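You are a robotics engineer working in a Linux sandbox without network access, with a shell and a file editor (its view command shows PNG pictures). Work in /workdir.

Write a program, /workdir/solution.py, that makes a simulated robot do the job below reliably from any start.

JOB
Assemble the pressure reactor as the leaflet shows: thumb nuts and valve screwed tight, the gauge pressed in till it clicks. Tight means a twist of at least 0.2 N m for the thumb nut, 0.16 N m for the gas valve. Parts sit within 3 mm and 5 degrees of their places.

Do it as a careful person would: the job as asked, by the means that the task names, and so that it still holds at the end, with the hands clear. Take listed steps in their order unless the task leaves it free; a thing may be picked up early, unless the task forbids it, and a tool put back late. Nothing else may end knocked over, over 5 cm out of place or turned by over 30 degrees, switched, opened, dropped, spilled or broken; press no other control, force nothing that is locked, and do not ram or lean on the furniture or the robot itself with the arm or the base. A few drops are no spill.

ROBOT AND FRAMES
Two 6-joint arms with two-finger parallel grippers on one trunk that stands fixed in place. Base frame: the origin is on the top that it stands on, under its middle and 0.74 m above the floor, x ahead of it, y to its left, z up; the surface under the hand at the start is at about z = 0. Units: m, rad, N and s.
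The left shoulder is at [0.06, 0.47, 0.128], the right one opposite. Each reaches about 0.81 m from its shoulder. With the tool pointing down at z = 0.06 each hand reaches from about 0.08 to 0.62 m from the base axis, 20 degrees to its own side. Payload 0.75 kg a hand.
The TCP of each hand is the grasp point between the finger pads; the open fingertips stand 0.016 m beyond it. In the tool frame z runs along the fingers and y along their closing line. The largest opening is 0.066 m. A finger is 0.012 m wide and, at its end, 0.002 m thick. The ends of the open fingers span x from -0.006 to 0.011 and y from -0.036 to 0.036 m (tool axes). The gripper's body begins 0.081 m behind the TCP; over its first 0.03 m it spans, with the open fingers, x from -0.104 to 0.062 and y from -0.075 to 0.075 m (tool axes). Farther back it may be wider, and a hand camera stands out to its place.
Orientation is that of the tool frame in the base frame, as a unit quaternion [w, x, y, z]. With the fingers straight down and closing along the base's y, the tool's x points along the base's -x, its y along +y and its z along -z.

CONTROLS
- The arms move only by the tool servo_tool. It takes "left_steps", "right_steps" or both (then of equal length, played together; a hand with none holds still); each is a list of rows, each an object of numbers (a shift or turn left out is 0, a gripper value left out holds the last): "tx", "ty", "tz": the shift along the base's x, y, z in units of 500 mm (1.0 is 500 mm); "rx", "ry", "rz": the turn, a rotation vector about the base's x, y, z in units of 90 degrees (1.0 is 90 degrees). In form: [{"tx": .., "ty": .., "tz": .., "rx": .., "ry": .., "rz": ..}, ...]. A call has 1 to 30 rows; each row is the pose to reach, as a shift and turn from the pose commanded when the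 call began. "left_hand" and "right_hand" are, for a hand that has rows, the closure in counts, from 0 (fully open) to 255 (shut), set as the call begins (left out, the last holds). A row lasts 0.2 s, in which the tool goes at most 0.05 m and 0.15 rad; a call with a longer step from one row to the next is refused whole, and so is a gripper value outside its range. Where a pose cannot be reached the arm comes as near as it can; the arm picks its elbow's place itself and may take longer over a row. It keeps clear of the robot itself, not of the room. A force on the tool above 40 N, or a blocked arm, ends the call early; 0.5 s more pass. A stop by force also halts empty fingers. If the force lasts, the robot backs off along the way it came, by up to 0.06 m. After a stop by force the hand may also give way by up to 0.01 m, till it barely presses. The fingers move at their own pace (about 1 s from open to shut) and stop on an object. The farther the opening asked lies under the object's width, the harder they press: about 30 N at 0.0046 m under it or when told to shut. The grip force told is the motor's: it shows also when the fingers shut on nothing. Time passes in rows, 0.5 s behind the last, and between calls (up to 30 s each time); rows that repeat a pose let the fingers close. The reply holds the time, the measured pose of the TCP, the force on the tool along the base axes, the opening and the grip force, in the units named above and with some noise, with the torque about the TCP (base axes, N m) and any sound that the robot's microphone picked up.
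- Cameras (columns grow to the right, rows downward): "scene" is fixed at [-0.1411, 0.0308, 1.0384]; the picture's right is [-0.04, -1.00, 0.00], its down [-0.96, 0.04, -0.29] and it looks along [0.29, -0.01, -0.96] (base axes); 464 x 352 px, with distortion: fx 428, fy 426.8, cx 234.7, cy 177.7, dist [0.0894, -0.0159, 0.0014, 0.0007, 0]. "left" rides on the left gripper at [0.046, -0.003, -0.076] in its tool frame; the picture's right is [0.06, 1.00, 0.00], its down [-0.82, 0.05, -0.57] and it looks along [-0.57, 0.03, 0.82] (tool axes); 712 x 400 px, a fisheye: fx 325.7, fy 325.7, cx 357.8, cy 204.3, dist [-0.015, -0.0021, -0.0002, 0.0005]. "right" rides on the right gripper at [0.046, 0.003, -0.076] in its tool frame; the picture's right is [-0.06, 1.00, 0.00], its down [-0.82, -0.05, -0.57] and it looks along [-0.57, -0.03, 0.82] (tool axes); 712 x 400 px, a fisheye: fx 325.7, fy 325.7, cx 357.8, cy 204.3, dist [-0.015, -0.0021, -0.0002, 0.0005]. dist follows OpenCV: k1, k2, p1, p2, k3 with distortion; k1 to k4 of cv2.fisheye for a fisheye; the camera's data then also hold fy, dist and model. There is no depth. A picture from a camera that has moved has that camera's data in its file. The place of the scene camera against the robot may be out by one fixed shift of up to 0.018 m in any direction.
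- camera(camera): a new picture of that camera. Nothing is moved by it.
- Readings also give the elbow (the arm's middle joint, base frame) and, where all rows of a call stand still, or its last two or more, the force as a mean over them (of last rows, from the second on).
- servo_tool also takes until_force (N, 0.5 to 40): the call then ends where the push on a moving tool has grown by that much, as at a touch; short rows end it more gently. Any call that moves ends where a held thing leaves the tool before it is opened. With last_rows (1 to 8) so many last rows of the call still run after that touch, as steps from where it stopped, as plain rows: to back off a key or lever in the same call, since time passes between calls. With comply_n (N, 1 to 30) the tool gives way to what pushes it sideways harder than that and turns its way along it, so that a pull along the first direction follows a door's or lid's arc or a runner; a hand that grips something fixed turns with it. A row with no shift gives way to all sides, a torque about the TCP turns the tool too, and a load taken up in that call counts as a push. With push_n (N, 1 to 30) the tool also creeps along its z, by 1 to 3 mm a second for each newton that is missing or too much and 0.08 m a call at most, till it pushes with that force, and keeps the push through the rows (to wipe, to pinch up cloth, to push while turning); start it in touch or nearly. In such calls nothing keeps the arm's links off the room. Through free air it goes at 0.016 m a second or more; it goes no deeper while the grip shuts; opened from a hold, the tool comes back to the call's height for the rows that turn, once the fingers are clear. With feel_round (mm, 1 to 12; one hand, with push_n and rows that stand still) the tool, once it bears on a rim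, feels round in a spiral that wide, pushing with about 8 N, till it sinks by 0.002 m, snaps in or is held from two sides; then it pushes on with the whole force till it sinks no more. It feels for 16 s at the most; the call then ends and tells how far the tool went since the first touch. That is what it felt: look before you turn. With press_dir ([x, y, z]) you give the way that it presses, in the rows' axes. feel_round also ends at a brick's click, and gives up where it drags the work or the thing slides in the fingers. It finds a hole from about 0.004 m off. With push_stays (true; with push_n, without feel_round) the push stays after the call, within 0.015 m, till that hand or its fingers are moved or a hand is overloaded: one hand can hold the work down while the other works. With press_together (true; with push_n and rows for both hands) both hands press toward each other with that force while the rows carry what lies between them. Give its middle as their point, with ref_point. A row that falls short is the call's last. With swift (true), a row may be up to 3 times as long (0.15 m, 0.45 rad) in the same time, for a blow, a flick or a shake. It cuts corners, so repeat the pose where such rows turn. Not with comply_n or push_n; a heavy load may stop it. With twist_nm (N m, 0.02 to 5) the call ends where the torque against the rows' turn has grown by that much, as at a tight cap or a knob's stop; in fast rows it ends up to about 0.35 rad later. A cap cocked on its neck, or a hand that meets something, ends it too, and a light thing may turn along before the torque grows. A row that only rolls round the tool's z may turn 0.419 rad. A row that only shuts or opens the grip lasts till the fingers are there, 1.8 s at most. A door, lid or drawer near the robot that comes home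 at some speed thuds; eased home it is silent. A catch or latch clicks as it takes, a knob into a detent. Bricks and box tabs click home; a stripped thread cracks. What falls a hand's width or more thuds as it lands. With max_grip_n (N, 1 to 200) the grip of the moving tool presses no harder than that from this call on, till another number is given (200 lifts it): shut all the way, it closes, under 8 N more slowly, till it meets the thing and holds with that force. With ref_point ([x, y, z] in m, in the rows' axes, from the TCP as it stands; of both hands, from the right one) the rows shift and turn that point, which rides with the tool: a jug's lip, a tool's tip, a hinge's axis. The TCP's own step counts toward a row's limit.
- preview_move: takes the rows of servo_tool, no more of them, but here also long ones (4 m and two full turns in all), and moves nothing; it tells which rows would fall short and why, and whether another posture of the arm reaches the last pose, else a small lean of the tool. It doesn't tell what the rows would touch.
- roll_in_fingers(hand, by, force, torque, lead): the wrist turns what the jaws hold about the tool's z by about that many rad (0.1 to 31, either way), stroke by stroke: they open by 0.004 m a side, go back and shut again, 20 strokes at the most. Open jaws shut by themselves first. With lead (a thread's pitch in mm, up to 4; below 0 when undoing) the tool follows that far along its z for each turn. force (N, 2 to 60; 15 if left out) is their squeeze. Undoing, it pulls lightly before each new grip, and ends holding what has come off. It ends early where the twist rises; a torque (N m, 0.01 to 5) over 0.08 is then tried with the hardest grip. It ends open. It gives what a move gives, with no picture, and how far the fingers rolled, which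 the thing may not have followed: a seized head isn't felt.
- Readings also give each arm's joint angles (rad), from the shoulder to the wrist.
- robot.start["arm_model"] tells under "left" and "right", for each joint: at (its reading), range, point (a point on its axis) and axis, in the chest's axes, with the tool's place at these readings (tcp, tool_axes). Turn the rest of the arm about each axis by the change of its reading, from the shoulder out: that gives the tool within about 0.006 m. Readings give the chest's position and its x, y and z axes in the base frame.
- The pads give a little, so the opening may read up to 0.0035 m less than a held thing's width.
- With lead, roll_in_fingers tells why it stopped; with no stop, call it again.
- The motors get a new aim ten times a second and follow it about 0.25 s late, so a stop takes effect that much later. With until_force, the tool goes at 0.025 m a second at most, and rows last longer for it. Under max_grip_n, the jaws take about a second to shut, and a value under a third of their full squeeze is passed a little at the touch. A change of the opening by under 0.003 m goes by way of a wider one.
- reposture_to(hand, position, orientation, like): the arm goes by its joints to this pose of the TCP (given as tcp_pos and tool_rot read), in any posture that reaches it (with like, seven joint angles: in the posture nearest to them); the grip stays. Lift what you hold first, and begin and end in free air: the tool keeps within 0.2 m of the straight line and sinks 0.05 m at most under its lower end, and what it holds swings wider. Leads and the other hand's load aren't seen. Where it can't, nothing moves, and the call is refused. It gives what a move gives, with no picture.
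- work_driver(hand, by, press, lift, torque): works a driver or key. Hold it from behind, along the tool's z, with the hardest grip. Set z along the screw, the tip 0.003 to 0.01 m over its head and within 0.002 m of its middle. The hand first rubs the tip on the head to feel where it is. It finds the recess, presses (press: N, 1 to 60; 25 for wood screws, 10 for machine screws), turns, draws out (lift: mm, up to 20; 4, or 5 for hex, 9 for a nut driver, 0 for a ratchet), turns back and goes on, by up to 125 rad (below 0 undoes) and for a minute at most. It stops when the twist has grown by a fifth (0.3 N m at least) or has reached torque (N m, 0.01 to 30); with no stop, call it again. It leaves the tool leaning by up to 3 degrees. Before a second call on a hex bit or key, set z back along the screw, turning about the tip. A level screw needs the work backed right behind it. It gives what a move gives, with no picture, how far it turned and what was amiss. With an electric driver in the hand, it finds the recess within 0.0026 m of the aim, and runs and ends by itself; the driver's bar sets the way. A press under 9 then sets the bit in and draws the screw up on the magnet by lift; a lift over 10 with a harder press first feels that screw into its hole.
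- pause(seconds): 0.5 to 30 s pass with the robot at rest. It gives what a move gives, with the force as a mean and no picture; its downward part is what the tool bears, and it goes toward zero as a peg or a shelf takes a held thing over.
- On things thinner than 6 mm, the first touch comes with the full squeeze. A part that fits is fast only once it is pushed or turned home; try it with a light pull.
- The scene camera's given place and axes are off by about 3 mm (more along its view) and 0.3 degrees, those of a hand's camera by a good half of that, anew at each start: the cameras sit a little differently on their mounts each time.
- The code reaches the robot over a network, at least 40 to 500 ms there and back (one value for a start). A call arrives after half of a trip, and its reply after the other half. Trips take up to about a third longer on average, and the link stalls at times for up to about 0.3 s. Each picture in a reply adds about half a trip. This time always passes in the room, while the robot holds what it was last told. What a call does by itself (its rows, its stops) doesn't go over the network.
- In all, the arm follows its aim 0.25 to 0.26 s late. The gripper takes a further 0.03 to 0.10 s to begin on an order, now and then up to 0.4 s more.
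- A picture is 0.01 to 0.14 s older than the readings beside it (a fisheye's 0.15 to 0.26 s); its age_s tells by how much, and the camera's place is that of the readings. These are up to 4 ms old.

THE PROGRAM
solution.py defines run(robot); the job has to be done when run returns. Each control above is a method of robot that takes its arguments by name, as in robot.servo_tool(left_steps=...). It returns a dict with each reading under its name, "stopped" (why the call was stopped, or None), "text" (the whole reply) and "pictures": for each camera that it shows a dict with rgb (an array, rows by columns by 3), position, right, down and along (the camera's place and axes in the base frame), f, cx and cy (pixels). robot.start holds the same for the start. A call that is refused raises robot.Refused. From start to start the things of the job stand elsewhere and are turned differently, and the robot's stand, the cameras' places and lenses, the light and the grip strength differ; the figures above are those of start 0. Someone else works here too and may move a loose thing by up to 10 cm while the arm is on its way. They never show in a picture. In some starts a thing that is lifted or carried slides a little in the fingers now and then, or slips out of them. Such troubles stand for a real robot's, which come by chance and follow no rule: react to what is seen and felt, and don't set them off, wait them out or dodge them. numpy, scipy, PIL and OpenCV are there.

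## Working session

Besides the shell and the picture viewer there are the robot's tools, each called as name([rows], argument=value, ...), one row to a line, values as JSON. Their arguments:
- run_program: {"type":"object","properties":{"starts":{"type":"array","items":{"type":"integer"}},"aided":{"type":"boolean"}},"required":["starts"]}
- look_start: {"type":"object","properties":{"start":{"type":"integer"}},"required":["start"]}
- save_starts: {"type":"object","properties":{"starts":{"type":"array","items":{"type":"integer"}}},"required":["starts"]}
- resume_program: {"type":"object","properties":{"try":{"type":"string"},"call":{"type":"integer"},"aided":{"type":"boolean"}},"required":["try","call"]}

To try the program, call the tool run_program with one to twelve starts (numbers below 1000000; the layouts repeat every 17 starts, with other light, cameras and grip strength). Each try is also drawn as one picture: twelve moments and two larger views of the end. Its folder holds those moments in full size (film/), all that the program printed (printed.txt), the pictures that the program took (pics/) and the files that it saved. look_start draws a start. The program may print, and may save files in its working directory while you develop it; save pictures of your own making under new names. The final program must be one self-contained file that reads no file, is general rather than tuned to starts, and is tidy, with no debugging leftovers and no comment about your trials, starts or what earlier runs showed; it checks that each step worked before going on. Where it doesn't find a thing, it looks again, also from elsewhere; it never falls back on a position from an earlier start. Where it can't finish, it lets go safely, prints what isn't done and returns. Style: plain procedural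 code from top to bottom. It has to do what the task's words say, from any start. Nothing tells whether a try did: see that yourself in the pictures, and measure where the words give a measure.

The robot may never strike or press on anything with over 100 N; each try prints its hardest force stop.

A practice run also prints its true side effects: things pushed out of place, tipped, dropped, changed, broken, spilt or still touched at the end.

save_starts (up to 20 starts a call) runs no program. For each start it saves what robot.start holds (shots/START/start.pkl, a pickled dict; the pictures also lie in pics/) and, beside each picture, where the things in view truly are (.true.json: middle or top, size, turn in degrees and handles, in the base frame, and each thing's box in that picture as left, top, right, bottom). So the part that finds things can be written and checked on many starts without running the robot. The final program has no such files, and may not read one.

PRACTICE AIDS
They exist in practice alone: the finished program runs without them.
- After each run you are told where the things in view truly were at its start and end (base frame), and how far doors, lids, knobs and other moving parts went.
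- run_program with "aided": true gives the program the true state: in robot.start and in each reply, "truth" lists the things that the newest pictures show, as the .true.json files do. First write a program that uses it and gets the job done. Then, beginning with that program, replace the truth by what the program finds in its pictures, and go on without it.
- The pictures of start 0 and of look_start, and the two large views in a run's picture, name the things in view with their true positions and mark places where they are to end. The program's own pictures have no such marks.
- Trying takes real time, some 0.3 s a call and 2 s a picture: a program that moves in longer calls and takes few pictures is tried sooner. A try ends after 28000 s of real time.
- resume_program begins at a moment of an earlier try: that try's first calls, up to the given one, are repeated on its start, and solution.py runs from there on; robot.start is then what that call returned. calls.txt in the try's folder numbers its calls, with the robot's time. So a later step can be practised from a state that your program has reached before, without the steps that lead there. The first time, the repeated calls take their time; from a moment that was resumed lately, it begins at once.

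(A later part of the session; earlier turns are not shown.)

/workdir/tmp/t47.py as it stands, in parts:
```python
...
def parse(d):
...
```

run_program(starts=[212,213,214,215,216,217,218,219,220,221,222,223], aided=true)

```text
start 212: the program ran to its end; ended at 1622 s after 963 calls; force stops 0; side effects: none; picture: runs/050_start212/film.png
truly, at the start (base frame, m): white liner middle [0.343, 0.298, 0.046], turned 75.0 degrees; liner lid middle [0.106, 0.323, 0.008], turned -150.0 degrees; red gasket middle [0.222, 0.168, 0.029], turned -96.0 degrees; reactor head middle [0.332, 0.155, 0.041], turned -96.0 degrees; thumb nut middle [0.155, 0.022, 0.016], turned -81.0 degrees; thumb nut middle [0.257, -0.118, 0.012], turned 73.0 degrees; thumb nut middle [0.099, -0.266, 0.016], turned 13.0 degrees; thumb nut middle [0.151, -0.118, 0.016], turned 77.0 degrees; gas valve middle [0.207, -0.179, 0.042], turned -49.0 degrees; pressure gauge middle [0.214, -0.301, 0.038], turned 171.0 degrees; parts board middle [0.287, 0.161, 0.016], turned -96.0 degrees; leaflet middle [0.52, -0.027, 0.133], turned -91.0 degrees; parts board middle [0.253, -0.236, 0.012], turned -104.0 degrees; green sample tube middle [0.309, -0.515, 0.101], turned -90.0 degrees; red sample tube middle [0.361, -0.515, 0.101], turned -90.0 degrees; yellow sample tube middle [0.257, -0.515, 0.101], turned -90.0 degrees
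truly, at the end (base frame, m): reactor head middle [0.285, -0.009, 0.139], turned 0.0 degrees; thumb nut middle [0.256, -0.039, 0.142], turned -110.0 degrees; thumb nut middle [0.256, 0.019, 0.142], turned 35.0 degrees; thumb nut middle [0.314, 0.019, 0.142], turned -20.0 degrees; thumb nut middle [0.314, -0.039, 0.142], turned 30.0 degrees; gas valve middle [0.286, -0.017, 0.18], turned -84.0 degrees; pressure gauge middle [0.285, -0.009, 0.236], turned -89.0 degrees; yellow sample tube middle [0.257, -0.515, 0.101], turned -90.0 degrees; parts board middle [0.253, -0.236, 0.012], turned -104.0 degrees; green sample tube middle [0.309, -0.515, 0.101], turned -90.0 degrees; parts board middle [0.287, 0.161, 0.016], turned -97.0 degrees; red sample tube middle [0.361, -0.515, 0.101], turned -90.0 degrees; blue sample tube middle [0.413, -0.515, 0.101], turned -90.0 degrees; tube holder middle [0.335, -0.515, 0.026], turned -90.0 degrees

start 213: the program ran to its end; ended at 1795 s after 993 calls; force stops 0; side effects: none; picture: runs/050_start213/film.png
truly, at the start (base frame, m): white liner middle [0.479, 0.374, 0.046], turned -167.0 degrees; liner lid middle [0.067, 0.311, 0.008], turned 95.0 degrees; red gasket middle [0.156, 0.133, 0.029], turned -79.0 degrees; reactor head middle [0.264, 0.154, 0.041], turned -79.0 degrees; thumb nut middle [0.043, -0.164, 0.016], turned -116.0 degrees; thumb nut middle [0.409, -0.16, 0.016], turned -78.0 degrees; thumb nut middle [0.309, -0.228, 0.013], turned -84.0 degrees; thumb nut middle [0.108, -0.169, 0.028], turned 75.0 degrees; gas valve middle [0.021, -0.249, 0.013], turned 103.0 degrees; pressure gauge middle [0.228, -0.315, 0.038], turned 10.0 degrees; parts board middle [0.22, 0.146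, 0.016], turned -79.0 degrees; parts board middle [0.175, -0.194, 0.012], turned -84.0 degrees; leaflet middle [0.534, -0.09, 0.133], turned -90.0 degrees; green sample tube middle [0.309, -0.515, 0.101], turned -90.0 degrees; yellow sample tube middle [0.257, -0.515, 0.101], turned -90.0 degrees; red sample tube middle [0.361, -0.515, 0.101], turned -90.0 degrees
truly, at the end (base frame, m): reactor head middle [0.284, -0.01, 0.139], turned -90.0 degrees; thumb nut middle [0.256, -0.039, 0.142], turned -175.0 degrees; thumb nut middle [0.314, 0.019, 0.142], turned -85.0 degrees; thumb nut middle [0.256, 0.019, 0.142], turned 179.0 degrees; thumb nut middle [0.314, -0.039, 0.142], turned 3.0 degrees; gas valve middle [0.285, -0.017, 0.18], turned -82.0 degrees; pressure gauge middle [0.284, -0.01, 0.236], turned -92.0 degrees; yellow sample tube middle [0.257, -0.515, 0.101], turned -90.0 degrees; parts board middle [0.175, -0.194, 0.012], turned -84.0 degrees; green sample tube middle [0.309, -0.515, 0.101], turned -90.0 degrees; parts board middle [0.22, 0.146, 0.016], turned -79.0 degrees; red sample tube middle [0.361, -0.515, 0.101], turned -90.0 degrees; blue sample tube middle [0.413, -0.515, 0.101], turned -90.0 degrees; tube holder middle [0.335, -0.515, 0.026], turned -90.0 degrees

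start 214: the program ran to its end; ended at 1524 s after 971 calls; force stops 0; side effects: none; picture: runs/050_start214/film.png
truly, at the start (base frame, m): white liner middle [0.371, 0.047, 0.046], turned -99.0 degrees; liner lid middle [0.131, 0.321, 0.008], turned 113.0 degrees; red gasket middle [0.1, 0.155, 0.029], turned -100.0 degrees; reactor head middle [0.208, 0.136, 0.041], turned -100.0 degrees; thumb nut middle [0.308, -0.136, 0.016], turned 45.0 degrees; thumb nut middle [0.231, -0.304, 0.028], turned 63.0 degrees; thumb nut middle [0.258, 0.014, 0.016], turned -91.0 degrees; thumb nut middle [0.394, -0.086, 0.016], turned -49.0 degrees; gas valve middle [0.237, -0.179, 0.03], turned -83.0 degrees; pressure gauge middle [0.33, -0.361, 0.038], turned 98.0 degrees; parts board middle [0.164, 0.144, 0.016], turned -100.0 degrees; leaflet middle [0.534, -0.14, 0.133], turned -90.0 degrees; parts board middle [0.131, -0.237, 0.012], turned -99.0 degrees
truly, at the end (base frame, m): reactor head middle [0.285, -0.059, 0.139], turned 180.0 degrees; thumb nut middle [0.314, -0.089, 0.142], turned 26.0 degrees; thumb nut middle [0.256, -0.089, 0.142], turned 63.0 degrees; thumb nut middle [0.256, -0.031, 0.142], turned -109.0 degrees; thumb nut middle [0.314, -0.031, 0.142], turned -84.0 degrees; gas valve middle [0.288, -0.066, 0.18], turned -66.0 degrees; pressure gauge middle [0.285, -0.059, 0.236], turned -87.0 degrees; parts board middle [0.131, -0.237, 0.012], turned -99.0 degrees; parts board middle [0.164, 0.144, 0.016], turned -100.0 degrees; yellow sample tube middle [0.257, -0.565, 0.101], turned -90.0 degrees; green sample tube middle [0.309, -0.565, 0.101], turned -90.0 degrees; red sample tube middle [0.361, -0.565, 0.101],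 turned -90.0 degrees; blue sample tube middle [0.413, -0.565, 0.101], turned -90.0 degrees; tube holder middle [0.335, -0.565, 0.026], turned -90.0 degrees; leaflet middle [0.534, -0.14, 0.133], turned -90.0 degrees

start 215: the program ran to its end; ended at 1658 s after 939 calls; force stops 0; side effects: none; picture: runs/050_start215/film.png
truly, at the start (base frame, m): white liner middle [0.331, 0.11, 0.046], turned -81.0 degrees; liner lid middle [0.079, 0.063, 0.008], turned 64.0 degrees; red gasket middle [0.205, 0.296, 0.029], turned -101.0 degrees; reactor head middle [0.312, 0.274, 0.041], turned -101.0 degrees; thumb nut middle [0.167, -0.273, 0.016], turned -163.0 degrees; thumb nut middle [0.063, -0.226, 0.013], turned 88.0 degrees; thumb nut middle [0.073, -0.113, 0.016], turned -119.0 degrees; thumb nut middle [0.309, -0.043, 0.012], turned 75.0 degrees; gas valve middle [0.237, -0.201, 0.042], turned -73.0 degrees; pressure gauge middle [0.077, -0.042, 0.038], turned 70.0 degrees; parts board middle [0.193, -0.171, 0.012], turned -92.0 degrees; leaflet middle [0.473, -0.046, 0.133], turned -90.0 degrees; parts board middle [0.268, 0.283, 0.016], turned -101.0 degrees; green sample tube middle [0.259, -0.465, 0.101], turned -90.0 degrees; yellow sample tube middle [0.207, -0.465, 0.101], turned -90.0 degrees; red sample tube middle [0.311, -0.465, 0.101], turned -90.0 degrees
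truly, at the end (base frame, m): reactor head middle [0.235, 0.04, 0.139], turned -90.0 degrees; thumb nut middle [0.264, 0.069, 0.142], turned -169.0 degrees; thumb nut middle [0.264, 0.011, 0.142], turned -50.0 degrees; thumb nut middle [0.206, 0.069, 0.142], turned 137.0 degrees; thumb nut middle [0.206, 0.011, 0.142], turned 173.0 degrees; gas valve middle [0.241, 0.045, 0.18], turned 38.0 degrees; pressure gauge middle [0.235, 0.04, 0.236], turned -90.0 degrees; yellow sample tube middle [0.207, -0.465, 0.101], turned -90.0 degrees; green sample tube middle [0.259, -0.465, 0.101], turned -90.0 degrees; red sample tube middle [0.311, -0.465, 0.101], turned -90.0 degrees; parts board middle [0.268, 0.283, 0.016], turned -101.0 degrees; parts board middle [0.193, -0.171, 0.012], turned -92.0 degrees; blue sample tube middle [0.363, -0.465, 0.101], turned -90.0 degrees; tube holder middle [0.285, -0.465, 0.026], turned -90.0 degrees; leaflet middle [0.473, -0.046, 0.133], turned -90.0 degrees

start 216: the program ran to its end; ended at 2102 s after 1085 calls; force stops 0; side effects: none; picture: runs/050_start216/film.png
truly, at the start (base frame, m): white liner middle [0.204, 0.323, 0.046], turned 60.0 degrees; liner lid middle [0.295, 0.303, 0.008], turned -131.0 degrees; red gasket middle [0.111, 0.176, 0.029], turned -85.0 degrees; reactor head middle [0.221, 0.186, 0.041], turned -85.0 degrees; thumb nut middle [0.233, -0.317, 0.016], turned 178.0 degrees; thumb nut middle [0.351, -0.202, 0.016], turned -121.0 degrees; thumb nut middle [0.318, -0.054, 0.016], turned -25.0 degrees; thumb nut middle [0.309, -0.118, 0.016], turned -88.0 degrees; gas valve middle [0.046, -0.084, 0.03], turned 68.0 degrees; pressure gauge middle [0.296, 0.129, 0.022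], turned 125.0 degrees; leaflet middle [0.484, -0.09, 0.133], turned -90.0 degrees; parts board middle [0.2, -0.234, 0.012], turned -95.0 degrees; parts board middle [0.176, 0.182, 0.016], turned -85.0 degrees; red sample tube middle [0.311, -0.515, 0.101], turned -90.0 degrees; blue sample tube middle [0.363, -0.515, 0.101], turned -90.0 degrees; green sample tube middle [0.259, -0.515, 0.101], turned -90.0 degrees
truly, at the end (base frame, m): reactor head middle [0.235, -0.01, 0.139], turned -91.0 degrees; thumb nut middle [0.206, -0.039, 0.142], turned -165.0 degrees; thumb nut middle [0.264, -0.039, 0.142], turned -103.0 degrees; thumb nut middle [0.206, 0.019, 0.142], turned -38.0 degrees; gas valve middle [0.243, -0.009, 0.18], turned 9.0 degrees; pressure gauge middle [0.235, -0.01, 0.236], turned -89.0 degrees; yellow sample tube middle [0.208, -0.517, 0.101], turned -91.0 degrees; parts board middle [0.2, -0.234, 0.012], turned -95.0 degrees; green sample tube middle [0.259, -0.515, 0.101], turned -90.0 degrees; parts board middle [0.176, 0.182, 0.016], turned -85.0 degrees; red sample tube middle [0.311, -0.515, 0.101], turned -90.0 degrees; blue sample tube middle [0.363, -0.515, 0.101], turned -90.0 degrees; tube holder middle [0.285, -0.515, 0.026], turned -90.0 degrees; leaflet middle [0.484, -0.09, 0.133], turned -90.0 degrees

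start 217: the program ran to its end; ended at 1522 s after 953 calls; force stops 0; side effects: none; picture: runs/050_start217/film.png
truly, at the start (base frame, m): white liner middle [0.507, 0.189, 0.046], turned -171.0 degrees; liner lid middle [0.3, 0.355, 0.008], turned 93.0 degrees; red gasket middle [0.253, 0.158, 0.029], turned -95.0 degrees; reactor head middle [0.363, 0.148, 0.041], turned -95.0 degrees; thumb nut middle [0.197, 0.013, 0.016], turned -50.0 degrees; thumb nut middle [0.315, 0.033, 0.016], turned -130.0 degrees; thumb nut middle [0.363, 0.037, 0.016], turned -49.0 degrees; thumb nut middle [0.412, -0.041, 0.016], turned 45.0 degrees; gas valve middle [0.176, -0.169, 0.042], turned 87.0 degrees; pressure gauge middle [0.443, -0.138, 0.038], turned -154.0 degrees; parts board middle [0.318, 0.152, 0.016], turned -95.0 degrees; leaflet middle [0.584, -0.14, 0.133], turned -90.0 degrees; parts board middle [0.171, -0.238, 0.012], turned -114.0 degrees
truly, at the end (base frame, m): reactor head middle [0.334, -0.06, 0.139], turned -90.0 degrees; thumb nut middle [0.364, -0.031, 0.142], turned -80.0 degrees; thumb nut middle [0.306, -0.031, 0.142], turned -159.0 degrees; thumb nut middle [0.364, -0.089, 0.142], turned -83.0 degrees; thumb nut middle [0.306, -0.089, 0.142], turned 31.0 degrees; gas valve middle [0.335, -0.068, 0.18], turned -84.0 degrees; pressure gauge middle [0.334, -0.06, 0.236], turned -89.0 degrees; parts board middle [0.171, -0.238, 0.012], turned -114.0 degrees; parts board middle [0.318, 0.152, 0.016], turned -95.0 degrees; yellow sample tube middle [0.307, -0.565, 0.101], turned -90.0 degrees; green sample tube middle [0.359, -0.565, 0.101], turned -90.0 degrees; red sample tube middle [0.411, -0.565, 0.101],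 turned -90.0 degrees; tube holder middle [0.385, -0.565, 0.026], turned -90.0 degrees; blue sample tube middle [0.463, -0.565, 0.101], turned -90.0 degrees

start 218: the program ran to its end; ended at 1624 s after 952 calls; force stops 0; side effects: none; picture: runs/050_start218/film.png
truly, at the start (base frame, m): white liner middle [0.218, 0.326, 0.046], turned -33.0 degrees; liner lid middle [0.392, 0.235, 0.008], turned 104.0 degrees; red gasket middle [0.125, 0.186, 0.029], turned -105.0 degrees; reactor head middle [0.231, 0.158, 0.041], turned -105.0 degrees; thumb nut middle [0.25, -0.235, 0.028], turned 24.0 degrees; thumb nut middle [0.197, -0.369, 0.016], turned 137.0 degrees; thumb nut middle [0.142, -0.162, 0.016], turned 142.0 degrees; thumb nut middle [0.356, -0.143, 0.016], turned -176.0 degrees; gas valve middle [0.145, 0.031, 0.03], turned -74.0 degrees; pressure gauge middle [0.019, -0.338, 0.031], turned 152.0 degrees; leaflet middle [0.484, -0.14, 0.133], turned -90.0 degrees; parts board middle [0.188, 0.169, 0.016], turned -105.0 degrees; parts board middle [0.209, -0.265, 0.012], turned -91.0 degrees
truly, at the end (base frame, m): reactor head middle [0.235, -0.06, 0.139], turned 89.0 degrees; thumb nut middle [0.264, -0.031, 0.142], turned 1.0 degrees; thumb nut middle [0.264, -0.089, 0.142], turned 151.0 degrees; thumb nut middle [0.206, -0.031, 0.142], turned 123.0 degrees; thumb nut middle [0.206, -0.089, 0.142], turned 167.0 degrees; gas valve middle [0.236, -0.068, 0.18], turned -84.0 degrees; pressure gauge middle [0.235, -0.06, 0.236], turned -91.0 degrees; parts board middle [0.209, -0.265, 0.012], turned -91.0 degrees; parts board middle [0.188, 0.169, 0.016], turned -105.0 degrees; yellow sample tube middle [0.207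, -0.565, 0.101], turned -90.0 degrees; green sample tube middle [0.259, -0.565, 0.101], turned -90.0 degrees; red sample tube middle [0.311, -0.565, 0.101], turned -90.0 degrees; blue sample tube middle [0.363, -0.565, 0.101], turned -90.0 degrees; tube holder middle [0.285, -0.565, 0.026], turned -90.0 degrees; leaflet middle [0.484, -0.14, 0.133], turned -90.0 degrees

start 219: the program ran to its end; ended at 1702 s after 1068 calls; force stops 0; side effects: none; picture: runs/050_start219/film.png
truly, at the start (base frame, m): white liner middle [0.51, 0.324, 0.046], turned 79.0 degrees; liner lid middle [0.504, 0.217, 0.008], turned 148.0 degrees; red gasket middle [0.224, 0.189, 0.029], turned -98.0 degrees; reactor head middle [0.333, 0.175, 0.041], turned -97.0 degrees; thumb nut middle [0.338, -0.303, 0.016], turned -111.0 degrees; thumb nut middle [0.385, -0.124, 0.016], turned -164.0 degrees; thumb nut middle [0.154, -0.038, 0.013], turned 17.0 degrees; thumb nut middle [0.387, -0.262, 0.028], turned -155.0 degrees; gas valve middle [0.17, -0.278, 0.03], turned -141.0 degrees; pressure gauge middle [0.274, 0.082, 0.011], turned -96.0 degrees; parts board middle [0.315, -0.21, 0.012], turned -90.0 degrees; parts board middle [0.289, 0.18, 0.016], turned -98.0 degrees; leaflet middle [0.555, -0.147, 0.133], turned -89.0 degrees; yellow sample tube middle [0.307, -0.515, 0.101], turned -90.0 degrees; green sample tube middle [0.359, -0.515, 0.101], turned -90.0 degrees; red sample tube middle [0.411, -0.515, 0.101], turned -90.0 degrees
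truly, at the end (base frame, m): reactor head middle [0.335, -0.009, 0.139], turned 0.0 degrees; thumb nut middle [0.306, -0.039, 0.142], turned -110.0 degrees; thumb nut middle [0.364, 0.019, 0.142], turned 151.0 degrees; thumb nut middle [0.306, 0.019, 0.142], turned -95.0 degrees; thumb nut middle [0.364, -0.039, 0.142], turned -156.0 degrees; gas valve middle [0.342, -0.007, 0.18], turned 20.0 degrees; pressure gauge middle [0.335, -0.009, 0.236], turned -90.0 degrees; yellow sample tube middle [0.307, -0.515, 0.101], turned -90.0 degrees; parts board middle [0.289, 0.18, 0.016], turned -98.0 degrees; parts board middle [0.315, -0.21, 0.012], turned -90.0 degrees; green sample tube middle [0.359, -0.515, 0.101], turned -90.0 degrees; red sample tube middle [0.411, -0.515, 0.101], turned -90.0 degrees; blue sample tube middle [0.463, -0.515, 0.101], turned -90.0 degrees; tube holder middle [0.385, -0.515, 0.026], turned -90.0 degrees; leaflet middle [0.555, -0.147, 0.133], turned -89.0 degrees

start 220: the program ran to its end; ended at 1765 s after 1003 calls; force stops 0; side effects: none; picture: runs/050_start220/film.png
truly, at the start (base frame, m): white liner middle [0.312, 0.311, 0.046], turned -107.0 degrees; liner lid middle [0.033, 0.333, 0.008], turned -86.0 degrees; red gasket middle [0.058, 0.189, 0.029], turned -86.0 degrees; reactor head middle [0.168, 0.197, 0.041], turned -86.0 degrees; thumb nut middle [0.157, 0.081, 0.016], turned 94.0 degrees; thumb nut middle [0.196, -0.239, 0.028], turned 65.0 degrees; thumb nut middle [0.058, -0.202, 0.016], turned 22.0 degrees; thumb nut middle [0.041, -0.078, 0.016], turned 175.0 degrees; gas valve middle [0.096, -0.053, 0.03], turned -13.0 degrees; pressure gauge middle [0.039, -0.243, 0.011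], turned -117.0 degrees; red sample tube middle [0.311, -0.515, 0.101], turned -90.0 degrees; green sample tube middle [0.259, -0.514, 0.101], turned -90.0 degrees; blue sample tube middle [0.363, -0.515, 0.101], turned -90.0 degrees; yellow sample tube middle [0.207, -0.515, 0.101], turned -90.0 degrees; tube holder middle [0.285, -0.515, 0.026], turned -90.0 degrees; parts board middle [0.123, 0.194, 0.016], turned -86.0 degrees
truly, at the end (base frame, m): reactor head middle [0.235, -0.01, 0.139], turned -90.0 degrees; thumb nut middle [0.206, -0.039, 0.142], turned 50.0 degrees; thumb nut middle [0.264, 0.019, 0.142], turned 51.0 degrees; thumb nut middle [0.264, -0.039, 0.142], turned -39.0 degrees; thumb nut middle [0.206, 0.019, 0.142], turned 79.0 degrees; gas valve middle [0.235, -0.018, 0.18], turned -85.0 degrees; pressure gauge middle [0.235, -0.01, 0.236], turned -90.0 degrees; yellow sample tube middle [0.207, -0.515, 0.101], turned -90.0 degrees; green sample tube middle [0.259, -0.514, 0.101], turned -90.0 degrees; parts board middle [0.241, -0.238, 0.012], turned -120.0 degrees; parts board middle [0.123, 0.194, 0.016], turned -86.0 degrees; red sample tube middle [0.311, -0.515, 0.101], turned -90.0 degrees; blue sample tube middle [0.363, -0.515, 0.101], turned -90.0 degrees; tube holder middle [0.285, -0.515, 0.026], turned -90.0 degrees; leaflet middle [0.484, -0.09, 0.133], turned -90.0 degrees

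start 221: the program ran to its end; ended at 1819 s after 946 calls; force stops 0; side effects: none; picture: runs/050_start221/film.png
truly, at the start (base frame, m): white liner middle [0.181, 0.331, 0.046], turned 105.0 degrees; liner lid middle [0.477, 0.231, 0.008], turned 62.0 degrees; red gasket middle [0.142, 0.156, 0.029], turned -86.0 degrees; reactor head middle [0.252, 0.164, 0.041], turned -86.0 degrees; thumb nut middle [0.086, -0.203, 0.016], turned -143.0 degrees; thumb nut middle [0.208, -0.339, 0.016], turned -116.0 degrees; thumb nut middle [0.147, 0.04, 0.016], turned 89.0 degrees; thumb nut middle [0.268, 0.029, 0.016], turned 34.0 degrees; gas valve middle [0.119, -0.143, 0.03], turned 107.0 degrees; pressure gauge middle [0.177, -0.368, 0.019], turned -23.0 degrees; leaflet middle [0.475, -0.202, 0.133], turned -88.0 degrees; parts board middle [0.207, 0.16, 0.016], turned -86.0 degrees; parts board middle [0.215, -0.26, 0.012], turned -90.0 degrees
truly, at the end (base frame, m): reactor head middle [0.235, -0.06, 0.139], turned -1.0 degrees; thumb nut middle [0.264, -0.031, 0.142], turned 161.0 degrees; thumb nut middle [0.206, -0.031, 0.142], turned -118.0 degrees; thumb nut middle [0.206, -0.089, 0.142], turned 52.0 degrees; thumb nut middle [0.264, -0.089, 0.142], turned 47.0 degrees; gas valve middle [0.241, -0.065, 0.18], turned -37.0 degrees; pressure gauge middle [0.235, -0.06, 0.236], turned -91.0 degrees; parts board middle [0.215, -0.26, 0.012], turned -90.0 degrees; yellow sample tube middle [0.207, -0.565, 0.101], turned -90.0 degrees; parts board middle [0.207, 0.16, 0.016], turned -86.0 degrees; green sample tube middle [0.259, -0.565, 0.101], turned -90.0 degrees; red sample tube middle [0.311, -0.565, 0.101], turned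 -90.0 degrees; blue sample tube middle [0.363, -0.565, 0.101], turned -90.0 degrees; leaflet middle [0.475, -0.202, 0.133], turned -88.0 degrees; tube holder middle [0.285, -0.565, 0.026], turned -90.0 degrees

start 222: the program ran to its end; ended at 1836 s after 1031 calls; force stops 0; side effects: none; picture: runs/050_start222/film.png
truly, at the start (base frame, m): white liner middle [0.364, 0.25, 0.046], turned 63.0 degrees; liner lid middle [0.244, 0.348, 0.008], turned 44.0 degrees; red gasket middle [0.109, 0.204, 0.029], turned -83.0 degrees; reactor head middle [0.219, 0.216, 0.041], turned -83.0 degrees; thumb nut middle [0.373, -0.093, 0.016], turned -71.0 degrees; thumb nut middle [0.076, -0.29, 0.016], turned 150.0 degrees; thumb nut middle [0.255, -0.22, 0.028], turned 149.0 degrees; thumb nut middle [0.136, 0.022, 0.016], turned -170.0 degrees; gas valve middle [0.331, -0.211, 0.03], turned 162.0 degrees; pressure gauge middle [0.193, -0.283, 0.038], turned -22.0 degrees; leaflet middle [0.505, -0.022, 0.133], turned -91.0 degrees; parts board middle [0.174, 0.211, 0.016], turned -83.0 degrees; parts board middle [0.18, -0.202, 0.012], turned -66.0 degrees; green sample tube middle [0.309, -0.515, 0.101], turned -90.0 degrees; red sample tube middle [0.361, -0.515, 0.101], turned -90.0 degrees; yellow sample tube middle [0.257, -0.515, 0.101], turned -90.0 degrees
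truly, at the end (base frame, m): reactor head middle [0.285, -0.011, 0.139], turned 180.0 degrees; thumb nut middle [0.314, 0.019, 0.142], turned -101.0 degrees; thumb nut middle [0.256, 0.019, 0.142], turned 46.0 degrees; thumb nut middle [0.256, -0.039, 0.142], turned 137.0 degrees; thumb nut middle [0.314, -0.039, 0.142], turned 144.0 degrees; gas valve middle [0.293, -0.009, 0.18], turned 8.0 degrees; pressure gauge middle [0.285, -0.011, 0.236], turned -89.0 degrees; yellow sample tube middle [0.257, -0.515, 0.101], turned -90.0 degrees; parts board middle [0.174, 0.211, 0.016], turned -83.0 degrees; parts board middle [0.18, -0.202, 0.012], turned -66.0 degrees; green sample tube middle [0.309, -0.515, 0.101], turned -90.0 degrees; red sample tube middle [0.361, -0.515, 0.101], turned -90.0 degrees; blue sample tube middle [0.413, -0.515, 0.101], turned -90.0 degrees; tube holder middle [0.335, -0.515, 0.026], turned -90.0 degrees

start 223: the program ran to its end; ended at 1759 s after 920 calls; force stops 0; side effects: none; picture: runs/050_start223/film.png
truly, at the start (base frame, m): white liner middle [0.395, 0.383, 0.046], turned 78.0 degrees; liner lid middle [0.259, 0.453, 0.008], turned -63.0 degrees; red gasket middle [0.137, 0.251, 0.029], turned -76.0 degrees; reactor head middle [0.244, 0.278, 0.041], turned -76.0 degrees; thumb nut middle [0.389, 0.154, 0.016], turned 154.0 degrees; thumb nut middle [0.186, 0.046, 0.016], turned -145.0 degrees; thumb nut middle [0.336, 0.009, 0.016], turned -149.0 degrees; thumb nut middle [0.09, -0.012, 0.016], turned -80.0 degrees; gas valve middle [0.332, -0.201, 0.042], turned 20.0 degrees; pressure gauge middle [0.25, 0.012, 0.038], turned -17.0 degrees; green sample tube middle [0.309, -0.415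, 0.101], turned -90.0 degrees; yellow sample tube middle [0.257, -0.415, 0.101], turned -90.0 degrees; red sample tube middle [0.361, -0.415, 0.101], turned -90.0 degrees; blue sample tube middle [0.413, -0.415, 0.101], turned -90.0 degrees; tube holder middle [0.335, -0.415, 0.026], turned -90.0 degrees; parts board middle [0.2, 0.267, 0.016], turned -76.0 degrees
truly, at the end (base frame, m): reactor head middle [0.285, 0.091, 0.139], turned -91.0 degrees; thumb nut middle [0.314, 0.119, 0.142], turned 100.0 degrees; thumb nut middle [0.314, 0.061, 0.142], turned 168.0 degrees; thumb nut middle [0.256, 0.119, 0.142], turned -131.0 degrees; thumb nut middle [0.256, 0.061, 0.142], turned -59.0 degrees; gas valve middle [0.29, 0.097, 0.18], turned 49.0 degrees; pressure gauge middle [0.285, 0.091, 0.236], turned -90.0 degrees; yellow sample tube middle [0.257, -0.415, 0.101], turned -90.0 degrees; green sample tube middle [0.309, -0.415, 0.101], turned -90.0 degrees; parts board middle [0.2, 0.267, 0.016], turned -76.0 degrees; red sample tube middle [0.361, -0.415, 0.101], turned -90.0 degrees; blue sample tube middle [0.413, -0.415, 0.101], turned -90.0 degrees; tube holder middle [0.335, -0.415, 0.026], turned -90.0 degrees; parts board middle [0.286, -0.149, 0.012], turned -86.0 degrees
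```

```bash
cd /workdir && ls runs | tail -15 && grep "SETBACK\|DRAG\|Traceback\|PRINT\|thud" runs/050*/log.txt | head -40; cat src/*.py > solution.py; wc -l solution.py; python3 -c "import ast;ast.parse(open('solution.py').read())"; ls src
```

```text
047_start206
048_start206
049_start203
050_start212
050_start213
050_start214
050_start215
050_start216
050_start217
050_start218
050_start219
050_start220
050_start221
050_start222
050_start223
runs/050_start212/log.txt:963 t1622 c65 PRINT The reactor is assembled.
runs/050_start213/log.txt:282 t532 c45 TEXT servo_tool ['heard: thud', 'stopped in row 13 (right hand): the held thing left the tool; the commanded pose is now the measured one']
runs/050_start213/log.txt:282 t535 c45 SETBACK in send a part slipped out of the fingers
runs/050_start213/log.txt:282 t535 c45 PRINT Setback: a part slipped out of the fingers.
runs/050_start213/log.txt:824 t1477 c61 SETBACK in pick the valve isn't where it was
runs/050_start213/log.txt:824 t1477 c61 PRINT Setback: the valve isn't where it was.
runs/050_start213/log.txt:993 t1795 c79 PRINT The reactor is assembled.
runs/050_start214/log.txt:971 t1524 c71 PRINT The reactor is assembled.
runs/050_start215/log.txt:939 t1658 c72 PRINT The reactor is assembled.
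runs/050_start216/log.txt:58 t158 c27 SETBACK in pick the liner slipped out
runs/050_start216/log.txt:58 t158 c27 PRINT Setback: the liner slipped out.
runs/050_start216/log.txt:95 t254 c31 SETBACK in travel the right arm has no free way
runs/050_start216/log.txt:113 t295 c37 SETBACK in search the liner wasn't found
runs/050_start216/log.txt:113 t295 c37 PRINT Setback: the liner wasn't found.
runs/050_start216/log.txt:139 t364 c37 SETBACK in travel the right arm has no free way
runs/050_start216/log.txt:1085 t2102 c88 PRINT The reactor is assembled.
runs/050_start217/log.txt:953 t1522 c68 PRINT The reactor is assembled.
runs/050_start218/log.txt:952 t1624 c76 PRINT The reactor is assembled.
runs/050_start219/log.txt:320 t557 c47 SETBACK in pick the nut isn't where it was
runs/050_start219/log.txt:320 t557 c47 PRINT Setback: the nut isn't where it was.
runs/050_start219/log.txt:1068 t1702 c74 PRINT The reactor is assembled.
runs/050_start220/log.txt:327 t619 c53 SETBACK in pick the nut slipped out
runs/050_start220/log.txt:327 t619 c53 PRINT Setback: the nut slipped out.
runs/050_start220/log.txt:1003 t1765 c73 PRINT The reactor is assembled.
runs/050_start221/log.txt:886 t1709 c71 SETBACK in pick the gauge isn't where it was
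runs/050_start221/log.txt:886 t1709 c71 PRINT Setback: the gauge isn't where it was.
runs/050_start221/log.txt:946 t1819 c76 PRINT The reactor is assembled.
runs/050_start222/log.txt:100 t226 c30 SETBACK in send a part slipped out of the fingers
runs/050_start222/log.txt:100 t226 c30 PRINT Setback: a part slipped out of the fingers.
runs/050_start222/log.txt:1031 t1836 c71 PRINT The reactor is assembled.
runs/050_start223/log.txt:920 t1758 c70 PRINT The reactor is assembled.
1983 solution.py
a_geom.py
b_shapes.py
c_camera.py
d_fit.py
e_find.py
f_clear.py
g_motion.py
h_look.py
i_stock.py
j_plan.py
k_handle.py
l_screw.py
m_main.py
```

```bash
cd /workdir && ls runs/050_start216 | head; python3 tmp/t47.py runs/050_start216 | head -30; tail -5 runs/050_start216/log.txt | cut -c1-600
```

```text
calls.txt
ck.pkl
film
film.png
fits.pkl
log.txt
mov.pkl
pics
printed.txt
solution.py
runs/050_start216
1083 t2097 c88   travel right [ 170.3 -309.2  268.6] [ 0.2  0.9 -1.4]
1084 t2101 c88   travel left [168.2 308.9 269.6] [-1.8 -1.1 -0.4]
1085 t2102 c88 STEP clear_hands () True
1085 t2102 c88 CHECKPOINT ('clear_hands',)
1085 t2102 c88 PRINT The reactor is assembled.Traceback (most recent call last):
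  File "/workdir/tmp/t47.py", line 18, in <module>
    for s in parse('runs/'+d):
             ~~~~~^^^^^^^^^^^
  File "/workdir/tmp/t47.py", line 5, in parse
    for l in open(d+'/log.txt'):
             ~~~~^^^^^^^^^^^^^^
FileNotFoundError: [Errno 2] No such file or directory: 'runs/runs/050_start216/log.txt'
```

View /workdir/runs/050_start216/film.png

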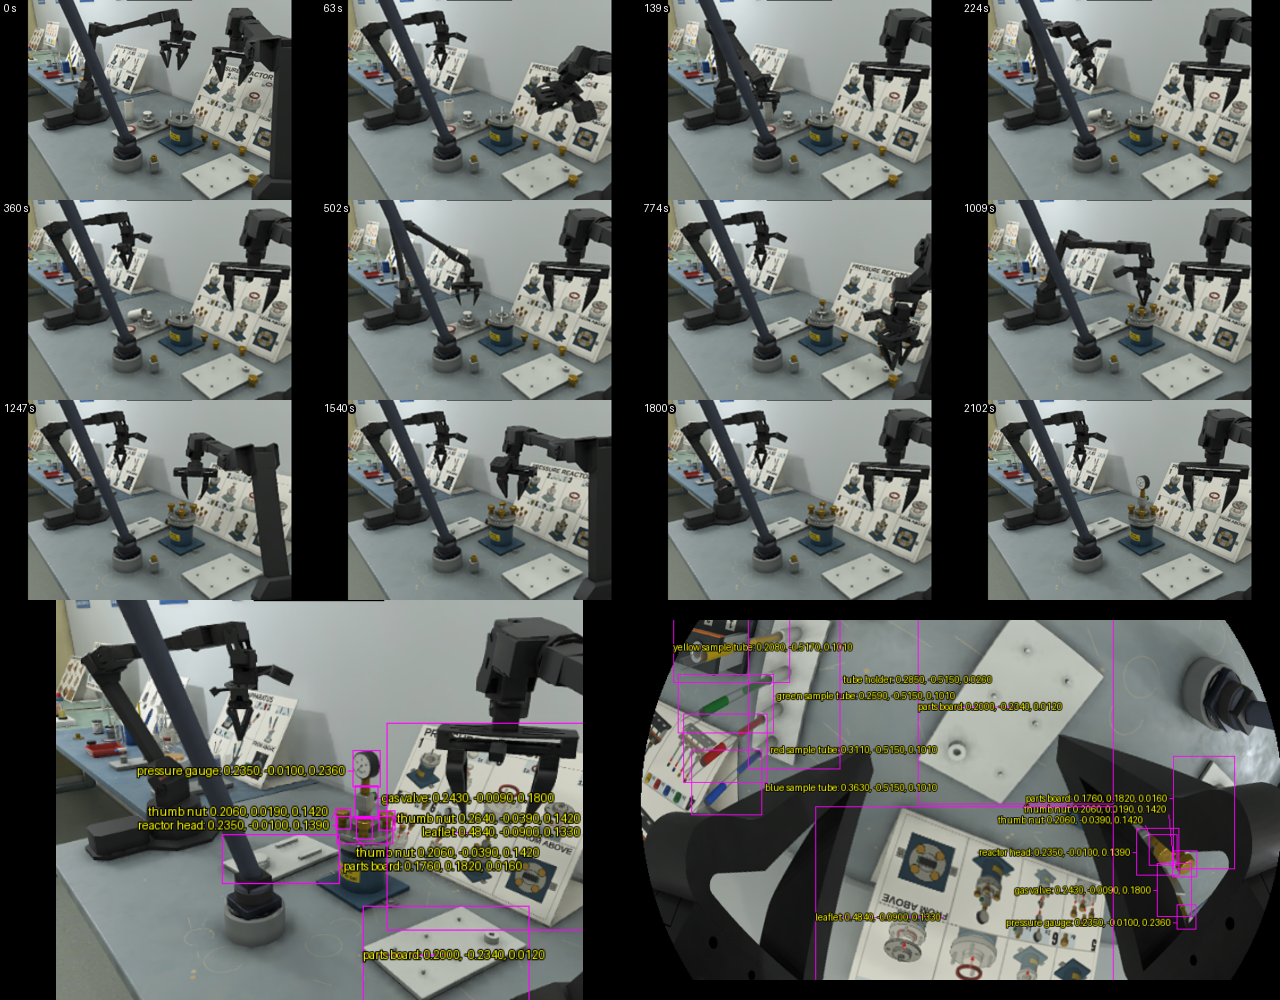

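```bash
cd /workdir && python3 tmp/t47.py 050_start216 | head -30; cmp solution.py <(cat src/*.py) && echo pure; cp solution.py tmp/sol051.py
```

```text
050_start216
761 fir l o24.9 z145.4 xy0 0.1 2.2 peak 0.26 at 1/3 fz6 wander 1.7 yaw -100 -3 26 25 18
774 sec r o24.8 z145.7 xy0 -1.4 -1.0 peak 0.28 at 5/5 fz7 wander 1.6 yaw -154 -9 15 18 24 25 28
787 thi r o25.0 z144.7 xy0 -1.5 -0.6 peak 0.27 at 4/4 fz2 wander 1.2 yaw -97 -4 21 14 16 27
801 fou l o24.8 z143.6 xy0 0.1 0.7 peak 0.26 at 4/6 fz4 wander 3.1 yaw -31 -6 22 8 15 26 25 18
816 fir l o24.7 z147.6 xy0 0.1 1.4 peak 0.21 at 1/5 fz3 wander 4.0 yaw -103 -1 21 21 18 9 15
827 fir l o24.9 z144.3 xy0 0.1 1.4 peak 0.27 at 2/3 fz4 wander 1.0 yaw -104 0 22 27 17
840 sec r o24.7 z145.0 xy0 -1.7 -1.1 peak 0.29 at 1/1 fz3 wander 0.0 yaw -164 0 29
848 thi r o24.5 z145.6 xy0 -2.0 -1.3 peak 0.29 at 1/1 fz2 wander 0.0 yaw -103 0 29
859 fou l o24.6 z144.0 xy0 0.1 0.4 peak 0.23 at 1/6 fz2 wander 5.1 yaw -37 -1 23 17 14 15 23 11
871 fou l o24.5 z145.0 xy0 0.4 2.0 peak 0.31 at 1/1 fz1 wander 0.0 yaw -38 0 31
880 fir l o24.8 z144.6 xy0 0.2 2.0 peak 0.28 at 2/2 fz6 wander 0.6 yaw -104 -1 19 28
893 sec r o24.8 z144.9 xy0 -1.7 -1.3 peak 0.25 at 1/3 fz3 wander 1.1 yaw -164 -1 25 24 17
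903 thi r o24.6 z146.3 xy0 -2.4 -1.6 peak 0.28 at 1/1 fz0 wander 0.0 yaw -103 0 28
915 fou l o24.5 z146.8 xy0 0.5 2.4 peak 0.28 at 1/1 fz-0 wander 0.0 yaw -38 0 28
pure
```

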